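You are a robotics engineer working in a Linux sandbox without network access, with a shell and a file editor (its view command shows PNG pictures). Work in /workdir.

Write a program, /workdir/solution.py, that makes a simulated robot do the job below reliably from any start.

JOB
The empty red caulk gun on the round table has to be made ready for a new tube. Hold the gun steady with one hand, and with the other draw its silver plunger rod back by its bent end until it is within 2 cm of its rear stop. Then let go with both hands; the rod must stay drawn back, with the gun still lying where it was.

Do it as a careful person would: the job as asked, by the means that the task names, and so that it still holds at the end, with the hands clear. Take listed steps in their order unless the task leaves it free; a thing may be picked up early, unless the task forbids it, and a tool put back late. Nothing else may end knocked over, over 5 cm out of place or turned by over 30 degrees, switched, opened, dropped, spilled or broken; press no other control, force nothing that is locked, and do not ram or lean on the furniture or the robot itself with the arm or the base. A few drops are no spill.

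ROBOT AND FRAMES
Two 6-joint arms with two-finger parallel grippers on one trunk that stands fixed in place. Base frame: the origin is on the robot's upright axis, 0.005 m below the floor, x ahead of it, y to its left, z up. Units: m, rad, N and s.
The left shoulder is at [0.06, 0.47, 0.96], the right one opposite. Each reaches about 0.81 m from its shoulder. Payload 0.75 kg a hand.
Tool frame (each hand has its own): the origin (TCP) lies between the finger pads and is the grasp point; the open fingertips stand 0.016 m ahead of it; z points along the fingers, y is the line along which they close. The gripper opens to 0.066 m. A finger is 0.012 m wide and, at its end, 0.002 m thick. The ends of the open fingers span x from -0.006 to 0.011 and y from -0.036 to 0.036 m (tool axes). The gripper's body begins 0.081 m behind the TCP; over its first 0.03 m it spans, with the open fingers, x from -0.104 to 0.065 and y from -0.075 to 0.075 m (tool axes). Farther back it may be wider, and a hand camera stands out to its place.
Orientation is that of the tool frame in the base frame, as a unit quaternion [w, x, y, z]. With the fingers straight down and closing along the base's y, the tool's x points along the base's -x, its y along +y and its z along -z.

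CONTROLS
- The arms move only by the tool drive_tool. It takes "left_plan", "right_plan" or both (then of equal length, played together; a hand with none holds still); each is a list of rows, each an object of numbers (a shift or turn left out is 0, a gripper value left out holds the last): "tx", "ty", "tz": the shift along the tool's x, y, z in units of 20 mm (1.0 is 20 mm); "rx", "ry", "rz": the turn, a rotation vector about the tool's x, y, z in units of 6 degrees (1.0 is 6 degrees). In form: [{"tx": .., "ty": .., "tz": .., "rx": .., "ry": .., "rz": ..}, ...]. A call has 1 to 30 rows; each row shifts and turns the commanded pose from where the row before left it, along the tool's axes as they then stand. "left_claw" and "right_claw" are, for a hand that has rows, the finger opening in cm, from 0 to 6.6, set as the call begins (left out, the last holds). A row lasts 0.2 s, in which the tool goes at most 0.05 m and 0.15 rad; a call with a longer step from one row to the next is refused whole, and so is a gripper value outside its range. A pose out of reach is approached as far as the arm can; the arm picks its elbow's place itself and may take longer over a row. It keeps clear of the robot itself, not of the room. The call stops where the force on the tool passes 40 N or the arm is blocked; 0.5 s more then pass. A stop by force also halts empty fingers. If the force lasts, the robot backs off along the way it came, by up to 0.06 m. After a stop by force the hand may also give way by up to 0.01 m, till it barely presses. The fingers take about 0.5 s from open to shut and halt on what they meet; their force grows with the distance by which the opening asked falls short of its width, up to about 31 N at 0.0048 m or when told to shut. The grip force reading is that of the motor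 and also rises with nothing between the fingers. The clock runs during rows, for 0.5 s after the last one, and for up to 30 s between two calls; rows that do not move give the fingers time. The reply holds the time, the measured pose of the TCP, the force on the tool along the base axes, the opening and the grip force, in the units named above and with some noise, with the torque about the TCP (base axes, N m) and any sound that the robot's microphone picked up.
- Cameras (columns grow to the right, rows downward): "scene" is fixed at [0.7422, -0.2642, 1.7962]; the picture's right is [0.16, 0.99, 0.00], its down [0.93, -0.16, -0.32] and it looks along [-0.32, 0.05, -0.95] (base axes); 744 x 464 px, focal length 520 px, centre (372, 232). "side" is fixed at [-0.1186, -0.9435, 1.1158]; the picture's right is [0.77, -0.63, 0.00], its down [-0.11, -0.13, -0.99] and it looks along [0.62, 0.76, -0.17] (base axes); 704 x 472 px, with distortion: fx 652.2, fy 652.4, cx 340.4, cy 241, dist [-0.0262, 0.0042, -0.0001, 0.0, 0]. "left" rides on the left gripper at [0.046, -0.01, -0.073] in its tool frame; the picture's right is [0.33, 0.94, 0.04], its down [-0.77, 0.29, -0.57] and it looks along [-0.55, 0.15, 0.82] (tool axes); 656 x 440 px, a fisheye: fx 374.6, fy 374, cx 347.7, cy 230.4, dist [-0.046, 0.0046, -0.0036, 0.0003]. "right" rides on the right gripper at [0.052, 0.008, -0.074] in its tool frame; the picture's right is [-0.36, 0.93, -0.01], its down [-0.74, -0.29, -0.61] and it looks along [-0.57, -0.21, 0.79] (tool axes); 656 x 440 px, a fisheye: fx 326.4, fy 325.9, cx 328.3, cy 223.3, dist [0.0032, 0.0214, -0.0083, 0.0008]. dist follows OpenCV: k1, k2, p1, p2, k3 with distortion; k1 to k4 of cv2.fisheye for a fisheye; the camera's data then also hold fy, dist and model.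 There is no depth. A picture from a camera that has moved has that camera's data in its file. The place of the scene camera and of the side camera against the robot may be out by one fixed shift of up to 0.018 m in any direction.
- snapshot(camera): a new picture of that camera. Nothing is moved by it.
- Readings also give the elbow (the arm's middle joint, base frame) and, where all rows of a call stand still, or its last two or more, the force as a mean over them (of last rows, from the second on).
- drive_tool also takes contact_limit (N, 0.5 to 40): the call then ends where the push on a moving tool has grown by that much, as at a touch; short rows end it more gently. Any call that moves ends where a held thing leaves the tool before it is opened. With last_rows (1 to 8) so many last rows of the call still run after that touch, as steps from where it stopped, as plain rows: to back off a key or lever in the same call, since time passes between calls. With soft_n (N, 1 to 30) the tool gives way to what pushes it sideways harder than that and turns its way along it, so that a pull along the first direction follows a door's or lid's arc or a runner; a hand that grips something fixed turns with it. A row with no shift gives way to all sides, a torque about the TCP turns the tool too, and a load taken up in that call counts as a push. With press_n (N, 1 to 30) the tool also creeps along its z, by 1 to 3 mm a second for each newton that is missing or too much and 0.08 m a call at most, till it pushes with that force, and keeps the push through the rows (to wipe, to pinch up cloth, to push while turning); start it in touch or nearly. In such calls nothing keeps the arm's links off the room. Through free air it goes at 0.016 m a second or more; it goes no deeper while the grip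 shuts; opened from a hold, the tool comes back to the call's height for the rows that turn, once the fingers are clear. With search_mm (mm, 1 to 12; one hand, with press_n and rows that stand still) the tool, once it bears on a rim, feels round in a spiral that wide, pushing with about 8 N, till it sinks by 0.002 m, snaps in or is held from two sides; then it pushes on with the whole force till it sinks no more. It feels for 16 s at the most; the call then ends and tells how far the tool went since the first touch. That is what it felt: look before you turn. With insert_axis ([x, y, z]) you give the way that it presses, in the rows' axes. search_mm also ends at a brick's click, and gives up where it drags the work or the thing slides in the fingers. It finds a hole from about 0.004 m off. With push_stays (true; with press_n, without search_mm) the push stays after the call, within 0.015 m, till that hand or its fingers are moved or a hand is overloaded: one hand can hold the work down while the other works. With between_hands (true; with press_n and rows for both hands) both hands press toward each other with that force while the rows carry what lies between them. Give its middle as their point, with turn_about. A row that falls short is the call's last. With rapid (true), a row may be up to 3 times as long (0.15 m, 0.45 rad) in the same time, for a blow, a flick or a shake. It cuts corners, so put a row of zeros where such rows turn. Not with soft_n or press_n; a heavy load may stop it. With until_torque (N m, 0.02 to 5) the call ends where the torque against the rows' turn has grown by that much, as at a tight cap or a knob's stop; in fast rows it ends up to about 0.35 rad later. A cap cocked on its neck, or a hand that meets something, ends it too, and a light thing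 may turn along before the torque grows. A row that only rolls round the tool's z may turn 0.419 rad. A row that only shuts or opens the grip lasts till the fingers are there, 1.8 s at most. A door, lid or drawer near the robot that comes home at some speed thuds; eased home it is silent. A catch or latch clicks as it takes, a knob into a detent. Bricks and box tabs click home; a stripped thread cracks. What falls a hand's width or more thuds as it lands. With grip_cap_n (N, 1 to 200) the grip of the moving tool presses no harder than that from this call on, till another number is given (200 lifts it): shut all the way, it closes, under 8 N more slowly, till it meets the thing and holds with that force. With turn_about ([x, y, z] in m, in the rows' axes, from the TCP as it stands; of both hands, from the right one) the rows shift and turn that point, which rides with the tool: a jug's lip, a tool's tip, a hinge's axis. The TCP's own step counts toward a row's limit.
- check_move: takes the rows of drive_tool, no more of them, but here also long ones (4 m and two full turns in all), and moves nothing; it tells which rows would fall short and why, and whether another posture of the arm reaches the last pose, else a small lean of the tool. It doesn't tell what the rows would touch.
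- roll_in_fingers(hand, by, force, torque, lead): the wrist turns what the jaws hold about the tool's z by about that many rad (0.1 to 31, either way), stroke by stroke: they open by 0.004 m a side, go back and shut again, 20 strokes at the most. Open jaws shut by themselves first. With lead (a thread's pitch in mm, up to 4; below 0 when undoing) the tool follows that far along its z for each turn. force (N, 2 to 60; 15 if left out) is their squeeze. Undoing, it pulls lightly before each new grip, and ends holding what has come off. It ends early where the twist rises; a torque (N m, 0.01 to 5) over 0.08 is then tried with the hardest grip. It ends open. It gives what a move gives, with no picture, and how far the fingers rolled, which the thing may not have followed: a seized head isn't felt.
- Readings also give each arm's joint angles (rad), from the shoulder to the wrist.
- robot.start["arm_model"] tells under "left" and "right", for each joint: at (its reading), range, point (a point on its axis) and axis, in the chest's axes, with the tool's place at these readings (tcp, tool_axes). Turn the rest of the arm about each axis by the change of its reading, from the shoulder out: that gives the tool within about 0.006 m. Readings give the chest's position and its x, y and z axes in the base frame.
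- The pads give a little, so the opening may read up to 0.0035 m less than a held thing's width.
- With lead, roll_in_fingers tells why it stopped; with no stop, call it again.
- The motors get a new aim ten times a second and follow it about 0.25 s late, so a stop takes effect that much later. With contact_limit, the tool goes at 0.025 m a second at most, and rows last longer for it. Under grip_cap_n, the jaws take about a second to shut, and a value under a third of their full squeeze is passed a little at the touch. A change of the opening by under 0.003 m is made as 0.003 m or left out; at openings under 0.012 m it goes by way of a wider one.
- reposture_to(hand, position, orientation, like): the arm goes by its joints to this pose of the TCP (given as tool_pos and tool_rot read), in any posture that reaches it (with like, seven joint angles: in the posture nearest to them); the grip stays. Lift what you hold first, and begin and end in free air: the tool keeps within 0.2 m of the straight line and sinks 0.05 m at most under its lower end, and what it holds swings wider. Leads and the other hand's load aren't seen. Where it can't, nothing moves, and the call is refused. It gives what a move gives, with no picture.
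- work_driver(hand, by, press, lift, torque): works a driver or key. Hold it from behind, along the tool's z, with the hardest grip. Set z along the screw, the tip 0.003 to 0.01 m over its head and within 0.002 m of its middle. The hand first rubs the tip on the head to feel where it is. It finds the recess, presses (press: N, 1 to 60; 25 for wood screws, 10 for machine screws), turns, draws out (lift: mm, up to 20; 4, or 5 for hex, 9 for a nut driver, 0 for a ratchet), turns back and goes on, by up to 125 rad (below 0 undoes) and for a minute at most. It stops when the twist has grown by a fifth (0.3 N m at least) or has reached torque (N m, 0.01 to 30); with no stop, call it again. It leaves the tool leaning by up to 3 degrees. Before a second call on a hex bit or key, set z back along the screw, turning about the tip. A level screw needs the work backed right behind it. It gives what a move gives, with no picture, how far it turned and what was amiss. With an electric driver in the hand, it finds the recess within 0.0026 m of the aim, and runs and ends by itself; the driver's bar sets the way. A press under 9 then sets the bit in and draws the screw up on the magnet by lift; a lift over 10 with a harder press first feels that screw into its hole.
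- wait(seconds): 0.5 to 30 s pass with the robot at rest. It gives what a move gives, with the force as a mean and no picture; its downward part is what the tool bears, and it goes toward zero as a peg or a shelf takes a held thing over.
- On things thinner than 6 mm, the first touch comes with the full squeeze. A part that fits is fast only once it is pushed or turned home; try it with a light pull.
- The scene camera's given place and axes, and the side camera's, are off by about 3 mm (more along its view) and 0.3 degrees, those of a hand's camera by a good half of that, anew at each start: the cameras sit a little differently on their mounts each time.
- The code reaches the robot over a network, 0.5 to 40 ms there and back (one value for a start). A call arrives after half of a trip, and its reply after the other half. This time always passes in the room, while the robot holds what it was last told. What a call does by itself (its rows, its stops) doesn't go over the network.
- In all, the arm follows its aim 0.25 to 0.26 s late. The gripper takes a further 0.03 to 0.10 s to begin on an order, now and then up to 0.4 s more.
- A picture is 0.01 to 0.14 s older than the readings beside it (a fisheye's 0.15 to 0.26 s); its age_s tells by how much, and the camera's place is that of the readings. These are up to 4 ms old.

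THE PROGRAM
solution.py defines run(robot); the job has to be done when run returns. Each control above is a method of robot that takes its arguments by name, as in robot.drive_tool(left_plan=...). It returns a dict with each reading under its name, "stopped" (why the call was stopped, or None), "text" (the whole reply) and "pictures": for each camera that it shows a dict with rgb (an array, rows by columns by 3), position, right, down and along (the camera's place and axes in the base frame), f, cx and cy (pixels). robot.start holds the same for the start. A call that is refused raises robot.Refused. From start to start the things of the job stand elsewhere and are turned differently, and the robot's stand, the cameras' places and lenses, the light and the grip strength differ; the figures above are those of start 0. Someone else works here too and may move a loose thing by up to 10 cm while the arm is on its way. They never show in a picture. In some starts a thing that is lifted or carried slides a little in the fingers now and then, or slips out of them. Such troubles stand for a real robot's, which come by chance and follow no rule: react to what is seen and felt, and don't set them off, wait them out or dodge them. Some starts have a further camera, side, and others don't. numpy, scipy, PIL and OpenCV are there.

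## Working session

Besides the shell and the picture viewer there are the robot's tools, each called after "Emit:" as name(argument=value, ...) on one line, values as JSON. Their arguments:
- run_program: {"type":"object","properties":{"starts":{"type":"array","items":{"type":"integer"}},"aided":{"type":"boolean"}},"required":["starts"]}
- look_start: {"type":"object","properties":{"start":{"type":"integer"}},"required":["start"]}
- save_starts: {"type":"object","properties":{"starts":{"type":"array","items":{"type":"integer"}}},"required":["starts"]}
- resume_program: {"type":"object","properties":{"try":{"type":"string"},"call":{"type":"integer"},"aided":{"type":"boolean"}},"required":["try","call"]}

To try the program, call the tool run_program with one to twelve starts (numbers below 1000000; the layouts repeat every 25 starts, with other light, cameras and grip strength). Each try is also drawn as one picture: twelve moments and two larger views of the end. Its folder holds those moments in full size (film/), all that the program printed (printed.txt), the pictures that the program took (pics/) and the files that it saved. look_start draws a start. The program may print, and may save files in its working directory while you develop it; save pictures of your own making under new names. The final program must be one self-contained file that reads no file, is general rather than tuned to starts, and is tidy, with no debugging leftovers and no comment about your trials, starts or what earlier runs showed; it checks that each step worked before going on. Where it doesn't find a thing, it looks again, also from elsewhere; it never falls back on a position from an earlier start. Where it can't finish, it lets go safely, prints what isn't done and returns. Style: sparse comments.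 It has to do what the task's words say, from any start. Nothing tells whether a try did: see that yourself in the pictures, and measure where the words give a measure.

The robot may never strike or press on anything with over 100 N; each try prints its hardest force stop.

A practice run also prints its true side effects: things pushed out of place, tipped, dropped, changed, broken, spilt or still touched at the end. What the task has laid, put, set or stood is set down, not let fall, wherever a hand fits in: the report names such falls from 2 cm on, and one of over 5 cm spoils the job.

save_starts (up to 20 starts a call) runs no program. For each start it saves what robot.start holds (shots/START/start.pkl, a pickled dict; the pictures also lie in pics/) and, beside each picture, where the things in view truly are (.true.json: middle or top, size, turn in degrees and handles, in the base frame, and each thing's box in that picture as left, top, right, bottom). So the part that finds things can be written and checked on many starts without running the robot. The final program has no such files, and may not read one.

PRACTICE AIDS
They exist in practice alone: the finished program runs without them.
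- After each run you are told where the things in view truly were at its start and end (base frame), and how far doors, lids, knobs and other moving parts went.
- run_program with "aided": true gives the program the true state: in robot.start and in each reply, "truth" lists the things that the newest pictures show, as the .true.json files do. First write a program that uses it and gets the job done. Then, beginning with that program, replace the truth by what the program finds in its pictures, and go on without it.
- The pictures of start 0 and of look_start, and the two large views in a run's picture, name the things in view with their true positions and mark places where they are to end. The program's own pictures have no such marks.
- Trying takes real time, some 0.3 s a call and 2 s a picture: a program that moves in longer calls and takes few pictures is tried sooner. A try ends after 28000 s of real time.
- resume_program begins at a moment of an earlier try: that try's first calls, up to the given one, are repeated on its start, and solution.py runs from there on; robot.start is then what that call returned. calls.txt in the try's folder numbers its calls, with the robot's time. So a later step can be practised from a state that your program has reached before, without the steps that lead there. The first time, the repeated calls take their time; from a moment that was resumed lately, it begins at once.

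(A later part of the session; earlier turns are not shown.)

```bash
cd /workdir/dev && cat debug.py build.sh && wc -l src/*.py && cat src/1_geometry.py src/2_vision.py
```

```text
import pickle as _pk
np.set_printoptions(precision=4, suppress=True, linewidth=200)
_S = dict(n=0, call=0, truth='', depth=0)
_M = []
_go = Arm.go
def _mv(self, tool, *a, **k):
    _S['mv'] = dict(target=self.model.solve_near(tool), start=self.joints, slack=self.slack)
    return _go(self, tool, *a, **k)
Arm.go = _mv
_miss = Arm.miss
def _ms(self, tool):
    goal = self.model.forward(self.model.solve_near(tool)); d = inv(goal) @ self.tool
    print('   miss', ((apply(d, 0.008 * Z) - 0.008 * Z) * 1e3).round(1), np.degrees(turn_vector(d)).round(1), '' if np.allclose(goal, tool, atol=2e-3) else 'GAVE %s %s' % (((inv(tool) @ goal)[:3, 3] * 1e3).round(), np.degrees(turn_vector(inv(tool) @ goal)).round()))
    return _miss(self, tool)
Arm.miss = _ms
_cg = choose_grips
def choose_grips(arms, gun, cl):
    c, p = _cg(arms, gun, cl)
    print('plan', f'{c:.1f}', *([p[0].arm.name, p[0].grip.part, f'gap {gap(p[0].solids, p[1].swept):.3f} risk {cl.risk(p[0].swept):.1f} {cl.risk(p[1].swept):.1f}'] if p else []))
    return c, p
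_ci = Clutter.__init__
def _cl(self, picture, gun):
    _ci(self, picture, gun)
    px = project(picture.camera, self.corner + self.CELL * np.indices((self.CELLS, self.CELLS, 1))[..., 0].transpose(1, 2, 0))
    im = cv2.remap(picture.camera['rgb'], np.float32(px), None, 1); m = self.distance < 0; im[m] = im[m] * .4 + [0, 150, 150]
    cv2.imwrite(f"clutter{_S['call']:03d}.jpg", im[..., ::-1])
Clutter.__init__ = _cl
class _Spy:
    def __init__(s, r): s._r = r; s.start = r.start; s.Refused = r.Refused
    def __getattr__(s, k):
        f = getattr(s._r, k)
        def g(**a):
            rep = f(**a); _S['call'] += 1
            T = {t['name']: t for t in rep.get('truth') or []}
            if 'red caulk gun' in T and 'red caulk gun rod' in T and k == 'snapshot':
                t = T['red caulk gun']; x = f"{t['centre']} yaw {t['yaw']} tilt {t['tilt']} rod {T['red caulk gun rod']['now']}"
                if x != _S['truth']: print('   TRUE', x)
                _S['truth'] = x
            if k == 'drive_tool':
                h = 'left' if 'left_plan' in a else 'right'; o = 'right' if h == 'left' else 'left'
                _M.append(dict(call=_S['call'], hand=h, rows=a[h + '_plan'], claw=a.get(h + '_claw'), rep={q: rep[q] for q in rep if q not in ('pictures', 'truth', 'text')}, **_S.pop('mv', {})))
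                _pk.dump(_M, open('moves.pkl', 'wb'))
                extra = [f'{q}: {rep[q]}' for q in rep if ' ' in q and not any(w in q for w in ('joint angles', 'chest', 'joints allow', 'mean force'))]
                print(_S['call'], h[0], len(a[h + '_plan']), rep[h + '_tool_pos'], 'F', np.round(rep[h + '_ft_force']).astype(int), np.round(rep[o + '_ft_force']).astype(int), 'w', rep[h + '_width'], rep[o + '_width'], rep['stopped'] or '', *extra)
            return rep
        return g
_fit = fit
def fit(picture, gun, spread, centre=X * 0):
    g = _fit(picture, gun, spread, centre)
    if not _S['depth']: _log(picture, gun, spread, centre, g)
    return g
def _log(picture, gun, spread, centre, g):
    n = _S['call']; im = picture.camera['rgb'].copy()
    if g is not None:
        print(f'{n}  fit m {g.match:.2f} rod {g.rod:.4f}', g.frame[:3, 3], Rotation.from_matrix(g.frame[:3, :3]).as_euler('xyz', degrees=True).round(1), f'len {Outline(picture, g).lengths.sum():.0f}')
        for q in Outline(picture, g).pixels: cv2.circle(im, (int(q[0] * 4), int(q[1] * 4)), 3, (0, 255, 0), -1, cv2.LINE_AA, 2)
    cv2.putText(im, str(n), (5, 25), 0, .9, (255, 255, 0), 2)
    cv2.imwrite(f'fit{n:03d}.jpg', im[..., ::-1])
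    _pk.dump(dict(camera=picture.camera, screens=[s.corners for s in picture.screens], prior=gun and (gun.frame, gun.rod), spread=spread, centre=centre, out=g and (g.frame, g.rod, g.match)), open(f'fit{n:03d}.pkl', 'wb'))
_find = find_gun
def find_gun(picture, *a, **k):
    _S['depth'] += 1
    g = _find(picture, *a, **k)
    _S['depth'] -= 1
    _log(picture, None, None, None, g)
    return g
def _sb(self, *a):
    print('SETBACK', *a); Exception.__init__(self, *a)
Setback.__init__ = _sb
_run = run
def run(robot):
    import contextlib
    with open('log.txt', 'w') as f, contextlib.redirect_stdout(f):
        _pk.dump({q: v for q, v in robot.start.items() if q != 'pictures'}, open('start.pkl', 'wb'))
        try: _run(_Spy(robot))
        finally: f.flush()
    print(*[l for l in open('log.txt') if l[0] not in ' 0123456789'], sep='', end='')
cd /workdir/dev; cat src/[1-5]*.py > sol.py
if [ "$1" = final ]; then cp sol.py ../solution.py; else cat sol.py debug.py > ../solution.py; fi
  182 src/1_geometry.py
  275 src/2_vision.py
  167 src/3_arms.py
  132 src/4_grips.py
  143 src/5_job.py
  899 total
"""Hold the caulk gun with one hand and draw its plunger rod back with the other."""
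import copy
import itertools
from contextlib import suppress
from dataclasses import dataclass, replace
from functools import lru_cache

import cv2
import numpy as np
from numpy.linalg import inv, norm
from scipy import ndimage
from scipy.spatial import ConvexHull, cKDTree
from scipy.spatial.transform import Rotation

X, Y, Z = np.eye(3)
NOTHING, RED, STEEL, ROBOT = range(4)


class Setback(Exception):
    """A step did not work out."""


class OutOfReach(Setback):
    """A step needs a pose that the arm cannot take."""


# ---------------------------------------------------------------- geometry

def unit(v):
    v = np.asarray(v, float)
    return v / (norm(v, axis=-1, keepdims=True) + 1e-12)


def turn(vector):
    return Rotation.from_rotvec(vector).as_matrix()


def turn_vector(frame):
    return Rotation.from_matrix(frame[:3, :3]).as_rotvec()


def pose(axes, origin):
    frame = np.eye(4)
    frame[:3, :3], frame[:3, 3] = axes, origin
    return frame


def shift(vector):
    return pose(np.eye(3), vector)


def turn_about(point, vector):
    axes = turn(vector)
    return pose(axes, point - axes @ point)


def apply(frame, points):
    return np.asarray(points) @ frame[:3, :3].T + frame[:3, 3]


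class Solid:
    """A convex body; each edge lists its two corners and its two faces."""

    def __init__(self, corners, material):
        self.corners, self.material = np.array(corners, float), material
        hull = ConvexHull(self.corners)
        self.planes, face = np.unique(hull.equations.round(6) + 0.0, axis=0, return_inverse=True)
        face = face.ravel()
        self.edges = np.array([(*np.delete(hull.simplices[i], k), face[i], face[j])
                               for (i, k), j in np.ndenumerate(hull.neighbors) if face[i] < face[j]])

    def moved(self, frame):
        other = copy.copy(self)
        other.corners, other.planes = apply(frame, self.corners), self.planes @ inv(frame)
        return other


def prism(start, end, section, material):
    axis = unit(np.subtract(end, start))
    side = unit(np.cross(Z, axis))
    ring = np.asarray(section) @ [side, np.cross(axis, side)]
    return Solid(np.vstack([start + ring, end + ring]), material)


def block(xs, ys, zs, material):
    return Solid(list(itertools.product(xs, ys, zs)), material)


def rectangle(width, height):
    return np.array(list(itertools.product((-0.5, 0.5), repeat=2))) * [width, height]


def circle(radius, sides):
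    angles = np.arange(sides) * 2 * np.pi / sides
    return radius * np.c_[np.cos(angles), np.sin(angles)]


def first_hit(solids, eye, rays):
    """Index of the solid that each ray meets first, or -1."""
    depth, index = np.full(len(rays), np.inf), np.full(len(rays), -1)
    for i, solid in enumerate(solids):
        slope = solid.planes[:, :3] @ rays.T + 1e-15
        t = -(solid.planes @ np.r_[eye, 1])[:, None] / slope
        enter, leave = np.where(slope < 0, t, 0).max(0), np.where(slope > 0, t, np.inf).min(0)
        hit = (enter < leave) & (enter < depth)
        depth[hit], index[hit] = enter[hit], i
    return index


def along_edges(solid, edges, spacing):
    """Points spread over edges, with the piece of edge each stands for and its edge."""
    start = solid.corners[edges[:, 0]]
    span = solid.corners[edges[:, 1]] - start
    count = np.ceil(norm(span, axis=1) / spacing).astype(int)
    i = np.repeat(np.arange(len(edges)), count)
    piece = span[i] / count[i, None]
    place = np.arange(len(i)) - (np.cumsum(count) - count)[i] + 0.5
    return start[i] + piece * place[:, None], piece, edges[i]


def wireframe(solids):
    return np.vstack([np.vstack([s.corners, along_edges(s, s.edges, 0.025)[0]]) for s in solids])


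def gap(solids, points):
    return min((s.planes[:, :3] @ points.T + s.planes[:, 3:]).max(0).min() for s in solids)


# ---------------------------------------------------------------- the gun's shape
# Gun frame: x along the rod toward the nozzle, z out of the open cradle, the handle on the -y side.

AXIS_HEIGHT = 0.030
ROD_TRAVEL = 0.16
HANDLE_ROOT, HANDLE_END = np.array([[-0.021, -0.012, 0], [-0.0453, -0.113, 0]])
HOOK_BEND, HOOK_TIP = np.array([[-0.2002, 0, 0], [-0.2156, -0.0277, 0]])
DISC_X, PLATE_X, PLUNGER_X = 0.0153, 0.2453, 0.019


def cradle():
    angles = np.linspace(-1.34, 1.34, 7)
    spokes = np.c_[np.sin(angles), -np.cos(angles)]
    return [prism(X * DISC_X, X * PLATE_X, [r * s for r in (0.0253, 0.0283) for s in pair], RED)
            for pair in zip(spokes, spokes[1:])]


BODY = [
    block((-0.030, 0.013), (-0.017, 0.017), (-0.0105, 0.0105), RED),
    prism(X * (DISC_X - 0.0025), X * (DISC_X + 0.0025), circle(0.0283, 24), RED),
    prism(HANDLE_ROOT, HANDLE_END, rectangle(0.0184, 0.0166), RED),
    prism([-0.0419, -0.099, -0.015], [-0.0448, -0.111, -0.015], rectangle(0.0124, 0.030), RED),  # foot
    prism([0.0044, -0.0231, 0], [0.0339, -0.1181, 0], rectangle(0.0072, 0.0132), RED),  # trigger
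    *(block((PLATE_X - 0.0017, PLATE_X + 0.0017), ys, (-AXIS_HEIGHT, top), RED)
      for ys, top in [((0.0106, 0.028), 0.018), ((-0.028, -0.0106), 0.018), ((-0.0106, 0.0106), -0.0136)]),
    *cradle(),
]
ROD_AT_STOP = [
    prism(HOOK_BEND, X * PLUNGER_X, circle(0.0029, 10), STEEL),
    prism(HOOK_BEND, HOOK_TIP, circle(0.0029, 10), STEEL),
    prism(X * (PLUNGER_X - 0.0012), X * (PLUNGER_X + 0.0012), circle(0.0188, 20), STEEL),
]


@dataclass
class Gun:
    frame: np.ndarray
    rod: float  # distance of the rod from its rear stop
    match: float = 0.0  # share of the outline that the picture bears out

    def solids(self):
        return BODY + [s.moved(shift(X * self.rod)) for s in ROD_AT_STOP]

    def changed(self, step, centre):
        return Gun(self.frame @ shift(step[:3]) @ turn_about(centre, step[3:6]), self.rod + step[6])

    def table_height(self):
        return apply(self.frame, [(PLATE_X, y, -AXIS_HEIGHT) for y in (-0.028, 0.028)])[:, 2].min()

    def distance(self, other):
        marks = [X * 0, X * PLATE_X, HANDLE_END]
        return norm((apply(self.frame, marks) - apply(other.frame, marks))[:, :2], axis=1).max()


# ---------------------------------------------------------------- vision

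DIRECTIONS = 16
GOOD_MATCH = 0.45
SEARCH_X, SEARCH_Y = (0.15, 1.05), (-0.65, 0.65)
SEARCH_HEIGHTS = (0.70, 0.74, 0.78, 0.82)
SEARCH_CELL = 0.004


def project(camera, points):
    d = points - np.asarray(camera["position"])
    x, y, z = (d @ np.asarray(camera[key]) for key in ("right", "down", "along"))
    k = camera.get("dist")
    if camera.get("model") == "fisheye":
        r = np.hypot(x, y) + 1e-12
        angle = np.arctan2(r, z)
        scale = angle * np.polyval([*k[::-1], 1], np.minimum(angle, 1.4) ** 2) / r
        a, b = x * scale, y * scale
    else:
        a, b = x / np.maximum(z, 1e-3), y / np.maximum(z, 1e-3)
        if k is not None:
            r2 = np.minimum(a * a + b * b, 2)
            scale = 1 + r2 * (k[0] + r2 * (k[1] + r2 * k[4]))
            a, b = (a * scale + 2 * k[2] * a * b + k[3] * (r2 + 2 * a * a),
                    b * scale + k[2] * (r2 + 2 * b * b) + 2 * k[3] * a * b)
    return np.stack([camera["cx"] + camera["f"] * a, camera["cy"] + camera.get("fy", camera["f"]) * b], -1)


def edge_points(image, floor):
    """Sub-pixel edge points and the direction in which the image rises there."""
    gx, gy = (cv2.Sobel(image, cv2.CV_32F, *order, scale=1 / 8) for order in ((1, 0), (0, 1)))
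    size = np.hypot(gx, gy) + 1e-9
    gx, gy = gx / size, gy / size
    v, u = np.indices(image.shape, np.float32)
    ahead, behind = (cv2.remap(size, u + s * gx, v + s * gy, cv2.INTER_LINEAR, borderValue=9) for s in (1, -1))
    keep = (size > floor) & (size > ahead) & (size >= behind) & (size > 0.3 * cv2.dilate(size, np.ones((7, 7))))
    rise = np.c_[gx[keep], gy[keep]]
    offset = 0.5 * (ahead - behind)[keep] / (2 * size - ahead - behind + 1e-9)[keep]
    return np.c_[u[keep], v[keep]] + rise * offset.clip(-0.5, 0.5)[:, None], rise


def direction_bin(vectors, bias=0.0):
    angle = np.arctan2(vectors[:, 1], vectors[:, 0])
    return np.round(angle * DIRECTIONS / (2 * np.pi) + bias).astype(int) % DIRECTIONS


class Picture:
    """A camera picture reduced to edges that point toward red and away from bright steel."""

    def __init__(self, camera, screens=()):
        self.camera, self.screens = camera, screens
        self.eye = np.asarray(camera["position"], float)
        self.colour = np.log(cv2.GaussianBlur(np.float32(camera["rgb"]), (0, 0), 1.0) + 12)
        self.size = np.array(self.colour.shape[1::-1])
        points, normals = edge_points(self.colour @ np.float32([1, -1.4, 0.4]), 0.016)
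        glints, rise = edge_points(self.colour.mean(2), 0.04)
        grey = np.ptp(self.colour[self.cells(glints + 1.5 * rise)], axis=1) < 0.3
        if len(points):
            grey &= cKDTree(points).query(glints)[0] > 1.5
        self.points, normals = np.r_[points, glints[grey]], np.r_[normals, -rise[grey]]
        if not len(self.points):
            raise Setback("a picture is blank")
        self.tree = cKDTree(np.c_[self.points, 8 * normals])
        blank = np.ones((DIRECTIONS, *self.size[::-1]), np.uint8)
        for bias in (-0.5, 0.5):
            blank[(direction_bin(normals, bias), *self.cells(self.points))] = 0
        self.distance = np.array([cv2.distanceTransform(b, cv2.DIST_L2, 3) for b in blank]).clip(0, 99)

    def cells(self, pixels):
        index = np.round(pixels.clip(0, self.size - 1)).astype(int)
        return index[..., 1], index[..., 0]

    def shows(self, pixels):
        return ((pixels > 2) & (pixels < self.size - 3)).all(-1)

    def agreement(self, pixels, normals, tolerance):
        """Offsets to the nearest like edges, and how far each is to be believed."""
        away, nearest = self.tree.query(np.c_[pixels, 8 * normals])
        offset = ((self.points[nearest] - pixels) * normals).sum(1)
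        return offset, np.exp(-0.5 * (offset / tolerance) ** 2 - 0.5 * (away / (tolerance + 2.5)) ** 2)


def silhouette(solids, eye, materials=(RED, STEEL), spacing=0.004):
    """Visible points where one material ends against another or against the room."""
    parts = []
    for i, solid in enumerate(solids):
        if solid.material in materials:
            facing = solid.planes @ np.r_[eye, 1] > 0
            rim = solid.edges[facing[solid.edges[:, 2]] != facing[solid.edges[:, 3]]]
            points, pieces, edges = along_edges(solid, rim, spacing)
            parts.append((points, pieces, solid.planes[edges[:, 2:], :3].sum(1), np.full(len(points), i)))
    points, pieces, outer, owner = (np.concatenate(column) for column in zip(*parts))
    outward = unit(np.cross(pieces, points - eye))
    outward *= np.sign((outward * outer).sum(1))[:, None]
    material = np.array([s.material for s in solids] + [NOTHING])
    beyond = material[first_hit(solids, eye, points + 4e-4 * outward - eye)]
    keep = first_hit(solids, eye, points - 1e-4 * outward - eye) == owner
    keep &= (beyond != material[owner]) & (beyond != ROBOT)
    steel = material[owner] == STEEL
    redder = np.where(steel[:, None], outward, -outward)
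    return points[keep], pieces[keep], redder[keep], steel[keep]


class Outline:
    """The gun's outline in a picture, and how it moves with a shift, a turn and the rod's slide."""

    def __init__(self, picture, gun, centre=X * 0, materials=(RED, STEEL)):
        self.picture = picture
        to_gun = inv(gun.frame)
        solids = gun.solids() + [s.moved(to_gun) for s in picture.screens]
        found = silhouette(solids, apply(to_gun, picture.eye), materials)
        shown = picture.shows(project(picture.camera, apply(gun.frame, found[0])))
        points, pieces, redder, steel = (column[shown] for column in found)
        self.pixels, *beside = (project(picture.camera, apply(gun.frame, points + 1e-5 * d))
                                for d in (0, X, Y, Z))
        slope = (np.stack(beside, -1) - self.pixels[..., None]) / 1e-5
        tangents = np.einsum("nij,nj->ni", slope, pieces)
        self.lengths = norm(tangents, axis=1)
        self.normals = unit(tangents[:, ::-1] * [1, -1])
        self.normals *= np.sign(np.einsum("ni,nij,nj->n", self.normals, slope, redder))[:, None]
        self.motion = np.concatenate(
            [slope, np.cross((points - centre)[:, None], slope), slope[..., :1] * steel[:, None, None]], -1)

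    def support(self, step=np.zeros(7)):
        """Length of outline, in pixels, that lies on edges of the picture."""
        return self.picture.agreement(self.pixels + self.motion @ step, self.normals, 1.3)[1] @ self.lengths

    def refine(self, step, spread, tolerances, taken=0):
        across = np.einsum("ni,nij->nj", self.normals, self.motion)
        for tolerance in tolerances:
            offset, belief = self.picture.agreement(self.pixels + self.motion @ step, self.normals, tolerance)
            weighted = across.T * (belief * self.lengths / (20 * tolerance ** 2))
            step = step + np.linalg.solve(weighted @ across + np.diag(spread ** -2),
                                          weighted @ offset - (step + taken) / spread ** 2)
        return step


def fit(picture, gun, spread, centre=X * 0):
    """The gun that suits the picture best, within about `spread` of the given one."""
    spread = np.array(spread)
    outline = Outline(picture, gun, centre)
    if len(outline.pixels) < 20:
        return replace(gun, match=0.0)
    steps = np.random.default_rng(0).normal(size=(5000, 7)) * spread
    reach = np.clip(np.median(norm(outline.motion * spread, axis=(1, 2))) / 5, 2, 9)
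    cells = picture.cells(outline.pixels + np.tensordot(steps, outline.motion, (1, 2)))
    away = picture.distance[(direction_bin(outline.normals), *cells)]
    promising = steps[np.argsort(-np.exp(-0.5 * (away / reach) ** 2) @ outline.lengths)[:16]]
    taken = max((outline.refine(step, spread, np.geomspace(1.5 * reach, 1.5, 7)) for step in promising),
                key=outline.support)
    for tolerances in ((4, 3, 2), (2, 1.5, 1.5), (1.2, 1.2, 1.2)):
        outline = Outline(picture, gun.changed(taken, centre), centre)
        step = outline.refine(np.zeros(7), spread, tolerances, taken)
        taken = taken + step
    return replace(gun.changed(taken, centre), match=outline.support(step) / max(outline.lengths.sum(), 350))


def measure_rod(picture, gun):
    """The rod's distance from its stop, and the lead, in pixels of outline, over any other reading."""
    places = np.arange(0, ROD_TRAVEL + 0.001, 0.002)
    outlines = (Outline(picture, replace(gun, rod=place), materials=[STEEL]) for place in places)
    evidence = np.array([o.support() - 0.3 * o.lengths.sum() for o in outlines])
    best = places[evidence.argmax()]
    return best, evidence.max() - evidence[abs(places - best) > 0.011].max()


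def likely_frames(picture):
    """Poses at which the gun's body, as seen from above, lies on the most edges."""
    points, _, redder, _ = silhouette(BODY, np.array([0.1, 0, 2.0]), spacing=0.008)
    points, redder = points[abs(points[:, 2]) < 0.02] - 0.1 * X, redder[abs(points[:, 2]) < 0.02]
    grid = np.stack(np.meshgrid(np.arange(*SEARCH_X, SEARCH_CELL), np.arange(*SEARCH_Y, SEARCH_CELL), 0,
                                indexing="ij"), -1)[:, :, 0]
    rows, columns = grid.shape[:2]
    margin = int(0.22 / SEARCH_CELL)
    found = []
    for height in SEARCH_HEIGHTS:
        plane = (grid + height * Z).reshape(-1, 3)
        pixels, dx, dy = (project(picture.camera, plane + SEARCH_CELL * d) for d in (0, X, Y))
        dx, dy = dx - pixels, dy - pixels
        reach = np.maximum(np.minimum(norm(dx, axis=1), norm(dy, axis=1)), 1.5)
        nearness = []
        for nx, ny in circle(1, DIRECTIONS):
            normals = (nx * dy - ny * dx)[:, ::-1] * [-1, 1]
            away = picture.distance[(direction_bin(normals), *picture.cells(pixels))]
            near = 100 * np.exp(-0.5 * (away / reach) ** 2) * picture.shows(pixels)
            near = near.reshape(rows, columns)
            nearness.append(np.pad(np.int16(near - cv2.blur(near, (13, 13))), margin))
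        for yaw in np.radians(np.arange(0, 360, 3)):
            axes = turn(Z * yaw)
            offsets = np.round(points @ axes.T / SEARCH_CELL).astype(int) + margin
            score = sum(nearness[b][i:i + rows, j:j + columns]
                        for (i, j, _), b in zip(offsets, direction_bin(redder @ axes.T)))
            found.append((score.max(), pose(axes, plane[score.argmax()]) @ shift(-0.1 * X)))
    return [frame for _, frame in sorted(found, key=lambda entry: -entry[0])]


def find_gun(picture, tilt=0.01):
    """Search a whole picture; `tilt` is the doubt about the camera's own attitude."""
    tried, best = [], None
    for frame in likely_frames(picture):
        guess = Gun(frame, ROD_TRAVEL / 2)
        if any(guess.distance(other) < 0.03 for other in tried):
            continue
        tried.append(guess)
        gun = fit(picture, guess, [0.006, 0.006, 0.02, 0.08, tilt, 0.03, 0.03], 0.1 * X)
        if best is None or gun.match > best.match:
            best = gun
        if len(tried) == 5 or best.match > 0.6:
            break
    sight = unit(apply(best.frame, 0.1 * X) - picture.eye)
    best = max((fit(picture, Gun(shift(sight * depth) @ best.frame, best.rod),
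                    [0.004, 0.004, 0.012, 0.08, tilt / 2, 0.01, 0.01], 0.1 * X) for depth in (-0.035, 0, 0.035)),
               key=lambda gun: gun.match)
    best.rod = measure_rod(picture, best)[0]
    return best if best.match > GOOD_MATCH else None


def best_circle(points, inward):
    """Centre and radius of the table-sized circle that most of the border points lie on."""
    samples = points[np.random.default_rng(0).integers(len(points), size=(6000, 3))]
    terms = np.linalg.pinv(np.dstack([2 * samples, np.ones((6000, 3))])) @ (samples ** 2).sum(2, keepdims=True)
    circles = zip(terms[:, :2, 0], norm(samples[:, 0] - terms[:, :2, 0], axis=1))

    def votes(circle):
        spokes = circle[0] - points
        return ((abs(norm(spokes, axis=1) - circle[1]) < 0.004) & ((unit(spokes) * inward).sum(1) > 0.96)).sum()

    return max((circle for circle in circles if 0.25 < circle[1] < 0.45), key=votes, default=(points[0], 0.0))


class Clutter:
    """A map of where a picture shows other things on the round table; their heights are not known."""
    CELL, CELLS = 0.0025, 400

    def __init__(self, picture, gun):
        self.eye = picture.eye
        self.corner = np.r_[gun.frame[:2, 3] - self.CELL * self.CELLS / 2, gun.table_height()]
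        plane = self.corner + self.CELL * np.indices((self.CELLS, self.CELLS, 1))[..., 0].transpose(1, 2, 0)
        pixels = project(picture.camera, plane)
        colour = cv2.remap(picture.colour, np.float32(pixels), None, cv2.INTER_LINEAR, None, cv2.BORDER_REPLICATE)
        own = np.zeros(plane.shape[:2], np.uint8)
        for solid in [s.moved(gun.frame) for s in gun.solids()]:
            cv2.fillConvexPoly(own, cv2.convexHull(np.int32(self.cells(solid.corners)[::-1]).T.copy()), 1)
        from_gun = ndimage.distance_transform_edt(own == 0, self.CELL)
        usable = picture.shows(pixels) & (from_gun > 0.025)

        hue = colour - colour.mean(2, keepdims=True)
        unlike = norm(hue - np.median(hue[usable & (from_gun < 0.06)], axis=0), axis=2)
        wood = ndimage.binary_opening(unlike < 0.22, iterations=4)
        wood = ndimage.binary_propagation(wood & (from_gun < 0.03), mask=wood)
        border = wood & ~ndimage.binary_erosion(wood) & usable
        inward = unit(np.dstack(np.gradient(ndimage.gaussian_filter(wood * 1.0, 3))))
        centre, radius = best_circle(plane[border][:, :2], inward[border]) if border.any() else (0, 0)

        contrast = cv2.morphologyEx(colour, cv2.MORPH_GRADIENT, np.ones((3, 3))).max(2)
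        things = (contrast > 0.3) & usable & (norm(plane[..., :2] - centre, axis=2) < radius - 0.02)
        things = ndimage.binary_fill_holes(ndimage.binary_closing(things, iterations=6))
        things = ndimage.binary_propagation(ndimage.binary_erosion(things & (unlike > 0.35), iterations=2), mask=things)
        things[0, 0] = True
        self.distance = (ndimage.distance_transform_edt(~things, self.CELL)
                         - ndimage.distance_transform_edt(things, self.CELL))

    def cells(self, points):
        """The cells that the points hide from the camera."""
        rays = points - self.eye
        ground = self.eye + rays * (self.corner[2] - self.eye[2]) / np.minimum(rays[:, 2:], -1e-3)
        return tuple(np.int32(np.clip((ground - self.corner)[:, :2] / self.CELL + 0.5, 0, self.CELLS - 1)).T)

    def risk(self, points):
        """Grows as points come near a thing or over it, and the lower they are."""
        nearness = np.clip(1 - self.distance[self.cells(points)] / 0.03, 0, 2.5)
        lowness = np.clip(1.5 - (points[:, 2] - self.corner[2]) / 0.18, 0, 1)
        return np.sort(nearness * lowness)[-40:].mean()
```

```bash
cd /workdir/dev && cat src/3_arms.py src/4_grips.py
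```

```text
# ---------------------------------------------------------------- arms

JOINTS = [0, 1, 3, 4, 5, 6]
JOINT_LAG = np.array([0.003, 0.019, 0.010, 0.004, 0.005, 0.004])  # by friction, either way
FULL_OPENING = 0.066
PAUSE = {"tx": 0.0}
SHOULDER_PLATE = block((-0.2, 0.16), (-0.6, 0.6), (0.78, 0.835), ROBOT)
HAND_BODY = [
    block((-0.033, 0.033), (-0.075, 0.075), (-0.100, -0.075), ROBOT),
    block((-0.035, 0.035), (-0.040, 0.040), (-0.230, -0.100), ROBOT),
    block((-0.104, -0.035), (-0.025, 0.025), (-0.135, -0.085), ROBOT),
    block((0.033, 0.067), (-0.028, 0.028), (-0.097, -0.067), ROBOT),
]


@lru_cache
def fingers(opening, margin=0.0):
    sections = [(0.016 + margin, 0.0065, 0.003), (-0.038, 0.016, 0.030), (-0.081, 0.016, 0.034)]
    return [Solid([(x * (half + margin), side * (opening / 2 + y), z) for z, half, thick in sections
                   for x in (-1, 1) for y in (-margin, thick + margin)], ROBOT) for side in (-1, 1)]


@lru_cache
def hand_points(opening):
    return wireframe(HAND_BODY + fingers(opening))


class Kinematics:
    """Waist, shoulder, elbow and a three-axis wrist, from the robot's own arm model."""

    def __init__(self, start, name):
        model = start["arm_model"][name]
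        chest = pose(np.transpose(start["chest axes"]), start["chest position"])
        self.rest, self.limits, points, axes = (
            np.array(model[key], float)[JOINTS] for key in ("at", "range", "point", "axis"))
        self.points, self.axes = apply(chest, points), unit(axes @ chest[:3, :3].T)
        self.shoulder, self.elbow, self.wrist = self.points[[1, 2, 4]]
        self.tool = chest @ pose(np.transpose(model["tool_axes"]), model["tcp"])
        self.limits += np.outer(JOINT_LAG + 0.005, [1, -1])
        self.limits[3] = self.limits[3].clip(-1.9, 1.9)
        self.limits[4, 0] = 0.15  # the wrist stays bent one way, clear of its singularity

    def forward(self, joints):
        frame = np.eye(4)
        for point, vector in zip(self.points, self.axes * (joints - self.rest)[:, None]):
            frame = frame @ turn_about(point, vector)
        return frame @ self.tool

    def arm_angles(self, wrist):
        upper, fore = norm(self.elbow - self.shoulder), norm(self.wrist - self.elbow)
        d = wrist - self.shoulder
        r = norm(d)
        if not 0.1 < r < upper + fore:
            return None
        return np.array([np.arctan2(d[1], d[0]) * self.axes[0, 2],
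                         -np.arcsin(d[2] / r) - np.arccos((upper ** 2 + r ** 2 - fore ** 2) / (2 * upper * r)),
                         -np.arccos((upper ** 2 + fore ** 2 - r ** 2) / (2 * upper * fore))])

    def solve(self, tool):
        change = tool @ inv(self.tool)
        angles = self.arm_angles(apply(change, self.wrist))
        if angles is None:
            return None
        arm = angles - self.arm_angles(self.wrist)
        waist, shoulder, elbow = turn(self.axes[:3] * arm[:, None])
        bend = turn(self.axes[4] * self.rest[4])
        basis = np.stack([self.axes[3], self.axes[4], np.cross(self.axes[3], self.axes[4])], 1)
        m = (waist @ shoulder @ elbow @ basis).T @ change[:3, :3] @ bend @ basis
        roll, pitch = np.arctan2(m[1, 0], -m[2, 0]), np.arccos(m[0, 0].clip(-1, 1))
        twist = np.arctan2(m[0, 1], m[0, 2]) * np.sign(self.axes[5] @ bend @ self.axes[3])
        joints = (self.rest + np.r_[arm, roll, pitch - self.rest[4], twist] + np.pi) % (2 * np.pi) - np.pi
        return joints if ((self.limits[:, 0] < joints) & (joints < self.limits[:, 1])).all() else None

    def solve_near(self, tool, give=0.008):
        """As solve, but the hand may lean between its pads and fall short by `give`."""
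        for short in np.linspace(0, give, 5):
            for lean in np.radians([0, 2, -2, 4, -4, 6, -6, 9, -9, 12, -12]):
                joints = self.solve(tool @ turn_about(0.012 * Z, Y * lean) @ shift(-Z * short))
                if joints is not None:
                    return joints
        raise OutOfReach("a pose is out of reach")

    def strain(self, tool):
        """How awkward a pose is for the arm; infinite where it is out of reach."""
        joints = self.solve(tool)
        if joints is None:
            return np.inf
        wrist_out = norm((apply(tool @ inv(self.tool), self.wrist) - self.shoulder)[:2])
        excess = [(joints[1] - self.limits[1, 1] + 0.3) / 0.2, (0.7 - joints[2]) / 0.3, (0.6 - joints[4]) / 0.4,
                  (abs(joints[3]) - 1.0) / 0.5, (joints[4] - 1.8) / 0.2, (abs(joints[5]) - 2.5) / 0.2,
                  (0.27 - wrist_out) / 0.06]
        return (np.maximum(excess, 0) ** 2).sum()


class Arm:
    def __init__(self, robot, name, readings):
        self.robot, self.name, self.readings = robot, name, readings
        self.model = Kinematics(robot.start, name)
        self.aim = self.joints  # the commanded joint angles

    @property
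    def tool(self):
        w, x, y, z = self.readings[f"{self.name}_tool_rot"]
        return pose(Rotation.from_quat([x, y, z, w]).as_matrix(), self.readings[f"{self.name}_tool_pos"])

    @property
    def joints(self):
        return np.array(self.readings[f"{self.name}_joint angles"])[JOINTS]

    @property
    def width(self):
        return self.readings[f"{self.name}_width"]

    def drive(self, rows, opening=None):
        order = {f"{self.name}_plan": rows}
        if opening is not None:
            order[f"{self.name}_claw"] = round(100 * float(opening), 2)
        try:
            reply = self.robot.drive_tool(**order)
        except self.robot.Refused as refusal:
            raise Setback(f"a move was refused: {refusal}") from refusal
        self.readings.update(reply)
        if "out of reach" in reply["text"]:
            self.aim = self.joints
            raise OutOfReach(f"the {self.name} arm fell short")
        if reply["stopped"]:
            self.aim = self.joints
            raise Setback(f"the {self.name} arm was stopped: {reply['stopped']}")

    def set_opening(self, opening):
        self.drive([PAUSE] * 5, opening)

    def go(self, tool, pace=0.03, opening=None):
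        """Go straight in joint space, `pace` metres a row, leading each joint by its lag."""
        goal = self.model.solve_near(tool)
        probes = [self.model.forward(joints) for joints in np.linspace(self.joints, goal, 9)]
        hops = [inv(a) @ b for a, b in zip(probes, probes[1:])]
        count = int(8 * max(max(norm(h[:3, 3]) / pace, norm(turn_vector(h)) / 0.12) for h in hops)) + 1
        for leg in np.array_split(np.linspace(self.joints, goal, count + 1)[1:], count // 24 + 1):
            start = self.joints
            lead = (self.aim - start).clip(-JOINT_LAG, JOINT_LAG)
            aims = leg + (lead + 8 * (leg - start)).clip(-JOINT_LAG, JOINT_LAG)
            poses = [self.model.forward(aim) for aim in (self.aim, *aims)]
            self.drive([row for pair in zip(poses, poses[1:]) for row in rows_between(*pair)] + [PAUSE], opening)
            moved = self.joints - start
            ran = (abs(moved) > 0.025) & (moved * (leg[-1] - start) > 0.5 * moved ** 2)
            self.aim = np.where(ran, self.joints + np.sign(moved) * JOINT_LAG, aims[-1])

    def miss(self, tool):
        """How far the pads are from where `go` would bring them."""
        goal = self.model.forward(self.model.solve_near(tool))
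        return abs(apply(inv(goal) @ self.tool, 0.008 * Z) - 0.008 * Z).max()

    def park(self):
        place = self.model.shoulder * [1, 0.75, 1] + [0.26, 0, 0.08]
        if norm(place - self.tool[:3, 3]) > 0.03:
            self.go(pose(np.diag([-1.0, 1.0, -1.0]), place), opening=FULL_OPENING)


def rows_between(start, end):
    step = inv(start) @ end
    count = int(max(norm(step[:3, 3]) / 0.048, norm(turn_vector(step)) / 0.145)) + 1
    spin = turn_vector(step) / count
    rows = (np.r_[step[:3, 3] @ turn(spin * i) / count / 0.02, np.degrees(spin) / 6] for i in range(count))
    return [dict(zip(("tx", "ty", "tz", "rx", "ry", "rz"), row.tolist())) for row in rows]


# ---------------------------------------------------------------- choosing the grips

FINGERTIP = 0.016
LOOKOUT = 0.12


@dataclass
class Part:
    name: str
    thickness: float
    opening: float  # of the fingers on their way in
    play: float  # by which they open to let go


HANDLE = Part("handle", 0.0184, 0.048, 0.016)
PLATE = Part("front plate", 0.0034, 0.036, 0.016)
DISC = Part("rear disc", 0.005, 0.030, 0.007)  # more play would push the plunger forward again
HOOK = Part("bent end", 0.0058, 0.032, 0.018)


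@dataclass
class Grip:
    part: Part
    frame: np.ndarray  # the tool in the gun's frame, with the rod at its stop
    cost: float

    def tool(self, gun, standoff=0.0):
        """The tool's pose on its way in; farther out it stands more upright, to see the gun."""
        frame = gun.frame @ shift(X * gun.rod * (self.part is HOOK)) @ self.frame
        excess = max(0.0, np.arccos(np.clip(-frame[2, 2], -1, 1)) - np.radians(30))
        rise = turn(unit(np.cross(Z, frame[:3, 2])) * excess * standoff / LOOKOUT)
        return pose(rise @ frame[:3, :3], frame[:3, 3]) @ shift(-Z * standoff)


def lifted(tool):
    """The tool raised along its pads, clear of what lay between them."""
    return shift(0.04 * unit(Z - tool[:3, 1] * tool[2, 1])) @ tool


def pinches(part, tip, approach, across, cost):
    return [Grip(part, pose(np.stack([np.cross(y, approach), y, approach], 1), tip - FINGERTIP * approach), cost)
            for y in (across, -across)]


def holding_grips():
    on_handle = HANDLE_ROOT + 0.62 * (HANDLE_END - HANDLE_ROOT)
    across = unit(np.cross(Z, HANDLE_END - HANDLE_ROOT))
    for lean in np.radians(np.arange(-64, 65, 4)):
        cost = 0.6 * lean ** 2
        for depth, extra in ((0.009, 0.0), (0.004, 0.3)):
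            yield from pinches(HANDLE, on_handle - depth * Z, turn(across * lean) @ -Z, across, cost + extra)
        approach = turn(X * lean) @ -Z
        for side in (-1, 1):
            if approach[1] * side < 0.1:
                tip = np.array([PLATE_X, 0.018 * side + 0.010 * approach[1], 0.001])
                yield from pinches(PLATE, tip, approach, X, cost + 0.3)
        for depth, extra in ((0.008, 1.5), (0.0, 2.2), (-0.004, 3.5)):
            tip = np.array([DISC_X, depth * approach[1], 0.0145 + 0.005 * abs(approach[1])])
            yield from pinches(DISC, tip, approach, X, cost + extra)


def hook_grips():
    along = unit(HOOK_TIP - HOOK_BEND)
    for roll, lean in itertools.product(np.radians(np.arange(-40, 41, 10)), np.radians(np.arange(-60, 61, 6))):
        spin = turn(along * roll)
        across = spin @ np.cross(Z, along)
        approach = turn(across * lean) @ spin @ -Z
        tip = HOOK_BEND + 0.016 * along + 0.012 * approach
        yield from pinches(HOOK, tip, approach, across, 1.5 * roll ** 2 + 1.5 * lean ** 2)


def shortfall(clearance, wanted, least):
    return np.inf if clearance < least else 3 * (max(0.0, wanted - clearance) / (wanted - least)) ** 2


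class Option:
    """One hand taking one grip, with the room it needs and a cost for how awkward it is."""

    def __init__(self, arm, grip, gun, clutter):
        self.arm, self.grip = arm, grip
        self.tools = [grip.tool(gun, standoff) for standoff in (0, 0.05, LOOKOUT)]
        if grip.part is HOOK:
            self.tools += [grip.tool(replace(gun, rod=rod)) for rod in (gun.rod / 2, 0)]
            self.tools.append(lifted(self.tools[-1]))
        self.cost = grip.cost + max(arm.model.strain(tool) for tool in self.tools)
        if np.isfinite(self.cost):
            points = hand_points(grip.part.opening)
            self.solids = [solid.moved(self.tools[0]) for solid in HAND_BODY + fingers(grip.part.thickness)]
            self.swept = np.vstack([apply(tool, points) for tool in self.tools])
            bulk = apply(self.tools[0], points[points[:, 2] < -0.06])
            self.cost += shortfall(bulk[:, 2].min() - gun.table_height(), 0.03, 0.008)
            self.cost += shortfall(apply(self.tools[0], points)[:, 2].min() - gun.table_height(), 0.014, 0.002)
            self.cost += shortfall(gap(gun.solids(), apply(inv(gun.frame), bulk)), 0.02, 0.005)
            self.cost += shortfall(gap([SHOULDER_PLATE], self.swept), 0.055, 0.025)
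            self.cost += 4 * clutter.risk(self.swept)
            self.cost += 2 * max(0.0, 0.7 - share_in_view(self.tools[0], gun))


def share_in_view(tool, gun):
    """Roughly how much of the gun lies on the side of the hand that its camera faces."""
    marks = np.vstack([np.linspace(-0.05 * X, PLATE_X * X, 8), np.linspace(HANDLE_ROOT, HANDLE_END, 3)])
    rays = unit(apply(inv(tool) @ gun.frame, marks) - [0.05, 0, -0.073])
    return np.mean((rays[:, 0] < 0.05) & (rays @ [-0.57, 0, 0.82] > 0.55))


def options(arms, grips, gun, clutter):
    found = (Option(arm, grip, gun, clutter) for grip in grips for arm in arms)
    return sorted((option for option in found if np.isfinite(option.cost)), key=lambda option: option.cost)


def choose_grips(arms, gun, clutter):
    """The least awkward pair of a hand on the gun and a hand on the hook, with its cost."""
    lowest, best = np.inf, None
    for holder, puller in itertools.permutations(arms):
        pulls = options([puller], hook_grips(), gun, clutter)
        holds = options([holder], holding_grips(), gun, clutter) if pulls else []
        for hold, pull in itertools.product(holds, pulls):
            cost = hold.cost + pull.cost
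            if cost < lowest and not arms_cross(hold, pull):
                cost += shortfall(gap(hold.solids, pull.swept), 0.045, 0.015)
                if cost < lowest:
                    lowest, best = cost, (hold, pull)
    return lowest, best


def arms_cross(hold, pull):
    def shadow(option):
        return np.vstack([np.linspace(option.arm.model.shoulder, apply(tool, -0.2 * Z), 15)[:, :2]
                          for tool in option.tools])
    return norm(shadow(hold)[:, None] - shadow(pull), axis=2).min() < 0.11
```

```bash
cd /workdir/dev && cat src/5_job.py
```

```text
# ---------------------------------------------------------------- the job

ROD_AIM = 0.003
ROD_DONE = 0.0165
ROUNDS = 6
WIDE = [0.012] * 3 + [0.05] * 3 + [0.002]
NARROW = [0.006] * 3 + [0.025] * 3 + [0.001]


class Job:
    def __init__(self, robot):
        self.robot = robot
        readings = dict(robot.start)
        self.arms = [Arm(robot, name, readings) for name in ("left", "right")]
        self.engaged = []  # the hands that are at the gun, in the order they came
        self.home = None  # where the gun lay before it was slid into reach

    def picture(self, name):
        screens = []
        for arm in self.arms:
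            parts = fingers(arm.width, 0.004) + ([] if arm.name == name else HAND_BODY)
            screens += [part.moved(arm.tool) for part in parts]
        return Picture(self.robot.snapshot(camera=name)["pictures"][name], screens)

    def survey(self):
        picture = self.picture("scene")
        gun = find_gun(picture)
        if gun is None:
            raise Setback("the gun was not found")
        self.clutter = Clutter(picture, gun)
        return gun

    def sight(self, arm, gun, spread=NARROW):
        """The gun as this hand sees it, which takes up the error of the arm's readings."""
        seen = fit(self.picture(arm.name), gun, spread, apply(inv(gun.frame), arm.tool[:3, 3]))
        if seen.match < GOOD_MATCH:
            raise Setback(f"the {arm.name} hand does not see the gun where it was")
        return seen

    def take(self, option, gun):
        """Steer a hand onto its grip by its own camera and close it; returns the gun as that hand saw it."""
        arm, grip = option.arm, option.grip
        arm.go(shift(0.06 * Z) @ grip.tool(gun, LOOKOUT), opening=FULL_OPENING)
        self.engaged.append(option)
        arm.go(grip.tool(gun, LOOKOUT), 0.015)
        gun = self.sight(arm, gun, WIDE)
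        for standoff, tolerance in ((0.075, 0.015), (0.045, 0.008), (0.022, 0.005), (0.0, 0.005)):
            for _ in range(3):
                arm.go(grip.tool(gun, standoff), 0.008, grip.part.opening if standoff < 0.04 else None)
                with suppress(*[Setback] * (grip.part is HOOK and standoff < 0.05)):
                    gun = self.sight(arm, gun)
                miss = arm.miss(grip.tool(gun, standoff))
                if miss < tolerance:
                    break
            if miss > 1.6 * tolerance:
                raise Setback(f"the {arm.name} hand does not get to the {grip.part.name}")
        arm.set_opening(0)
        self.check_grips()
        return gun

    def check_grips(self):
        for option in self.engaged:
            arm, part = option.arm, option.grip.part
            if not max(part.thickness - 0.004, 0.0012) < arm.width < part.thickness + 0.005:
                raise Setback(f"the {arm.name} hand has no proper hold of the {part.name}")

    def draw_rod(self, gun):
        pair = choose_grips(self.arms, gun, self.clutter)[1]
        if pair is None:
            raise OutOfReach("the two hands cannot both reach the gun")
        hold, pull = pair
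        held = self.sight(hold.arm, self.take(hold, gun))
        gun = fit(self.picture("scene"), gun, NARROW, 0.1 * X)
        if gun.match < GOOD_MATCH:
            gun = held
        seen = self.take(pull, gun)
        start, forward = pull.arm.tool, unit(gun.frame[:3, 0] * [1, 1, 0])
        rod = seen.rod + (start - pull.grip.tool(seen))[:3, 3] @ start[:3, 1] / (forward @ start[:3, 1])
        for left in np.linspace(rod, ROD_AIM, int(rod / 0.032) + 2)[1:]:
            pull.arm.go(shift(forward * (left - rod)) @ start, 0.005)
            self.check_grips()
            if self.sight(hold.arm, replace(held, rod=left)).distance(held) > 0.02:
                raise Setback("the gun moves along with the rod")

    def slide(self, gun, way):
        """Shift the gun on the table with one hand."""
        choices = options(self.arms, holding_grips(), gun, self.clutter)
        if not choices:
            raise Setback("neither hand can reach the gun")
        self.take(choices[0], gun)
        choices[0].arm.go(shift(way * [1, 1, 0]) @ choices[0].arm.tool, 0.004)

    def slide_into_reach(self, gun):
        for length in (0.02, 0.04):
            ways = length * np.array([Y, -Y, X, -X])
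            costs = [choose_grips(self.arms, Gun(shift(way) @ gun.frame, gun.rod), self.clutter)[0] for way in ways]
            if np.isfinite(min(costs)):
                self.home = self.home or gun
                return self.slide(gun, ways[np.argmin(costs)])
        raise Setback("the gun lies too far from one of the hands")

    def let_go(self):
        """Open the hands, the last to come first, back them off and park them."""
        while self.engaged:
            option = self.engaged.pop()
            arm = option.arm
            with suppress(Setback):
                arm.set_opening(np.clip(arm.width + option.grip.part.play, 0.0125, FULL_OPENING))
            with suppress(Setback):
                arm.go(lifted(arm.tool), 0.006)
            with suppress(Setback):
                arm.go(shift(0.11 * Z) @ arm.tool)
            with suppress(Setback):
                arm.park()
        for arm in self.arms:
            with suppress(Setback):
                arm.park()

    def work(self):
        trouble = None
        for _ in range(ROUNDS):
            self.let_go()
            try:
                gun = self.survey()
                if gun.rod > ROD_DONE and isinstance(trouble, OutOfReach):
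                    self.slide_into_reach(gun)
                elif gun.rod > ROD_DONE:
                    self.draw_rod(gun)
                elif self.home and gun.distance(self.home) > 0.01:
                    self.slide(gun, apply(self.home.frame, 0.05 * X) - apply(gun.frame, 0.05 * X))
                    self.home = None
                else:
                    print("done", gun.rod)
                    return
                trouble = None
            except Setback as setback:
                trouble = setback
        self.let_go()
        print("Not done:", trouble)


def run(robot):
    Job(robot).work()
```

```bash
cd /workdir/dev && sed -i 's/slack=self.slack/slack=self.aim - self.joints/' debug.py && sh build.sh && python -c "import ast;ast.parse(open('/workdir/solution.py').read())" && grep -n slack debug.py
```

```text
9:    _S['mv'] = dict(target=self.model.solve_near(tool), start=self.joints, slack=self.aim - self.joints)
```

Emit:
run_program(starts=[59], aided=true)

```text
start 59: the program ran to its end; ended at 158 s after 89 calls; force stops 0; side effects: none; picture: runs/010_start59/film.png
truly, at the start (base frame, m): red caulk gun middle [0.52, -0.188, 0.765], turned 26.0 degrees; red caulk gun rod middle [0.454, -0.174, 0.765], slid to 0.12 (shut 0.0, open 0.16); red caulk gun trigger middle [0.462, -0.247, 0.765], turned to -0.0 degrees (shut 0.0, open 24.0); tape measure middle [0.581, -0.371, 0.752], turned -49.0 degrees; lid middle [0.725, -0.37, 0.941], turned -11.0 degrees; trash bag roll middle [0.657, 0.049, 0.81], turned -89.0 degrees; motor oil bottle middle [0.725, -0.37, 0.842], turned -11.0 degrees; rag bundle middle [0.642, 0.145, 0.818]; rag box middle [0.652, 0.097, 0.798], turned -89.0 degrees; chuck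 key middle [0.683, -0.284, 0.743], turned 151.0 degrees; service leaflet middle [0.709, -0.39, 0.735], its own corners [[0.642, -0.288, 0.735], [0.591, -0.418, 0.735], [0.777, -0.492, 0.735], [0.828, -0.361, 0.735]], 100% lying open
truly, at the end (base frame, m): red caulk gun middle [0.519, -0.188, 0.765], turned 25.0 degrees; red caulk gun rod middle [0.353, -0.218, 0.765], slid to 0.0088 (shut 0.0, open 0.16); red caulk gun trigger middle [0.46, -0.245, 0.765], turned to -0.0 degrees (shut 0.0, open 24.0); tape measure middle [0.581, -0.371, 0.752], turned -49.0 degrees; lid middle [0.725, -0.37, 0.941], turned -11.0 degrees
truly, parts that move: red caulk gun rod slides from 0 (shut) to 160 (open) mm: 120 at the start, 8.8 to 120 on the way, 8.8 at the end; red caulk gun trigger turns from 0 (shut) to 24 (open) degrees: -0 at the start, -0 to -0 on the way, -0 at the end
plan 9.2 left Part(name='rear disc', thickness=0.005, opening=0.03, play=0.007) gap 0.031 risk 0.0 0.0
SETBACK the left arm fell short
plan 8.5 left Part(name='rear disc', thickness=0.005, opening=0.03, play=0.007) gap 0.026 risk 0.0 0.1
plan inf
plan 8.9 left Part(name='rear disc', thickness=0.005, opening=0.03, play=0.007) gap 0.040 risk 0.0 0.1
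plan 9.2 left Part(name='rear disc', thickness=0.005, opening=0.03, play=0.007) gap 0.021 risk 0.0 0.0
plan 7.8 left Part(name='rear disc', thickness=0.005, opening=0.03, play=0.007) gap 0.033 risk 0.0 0.0
done 0.01
```

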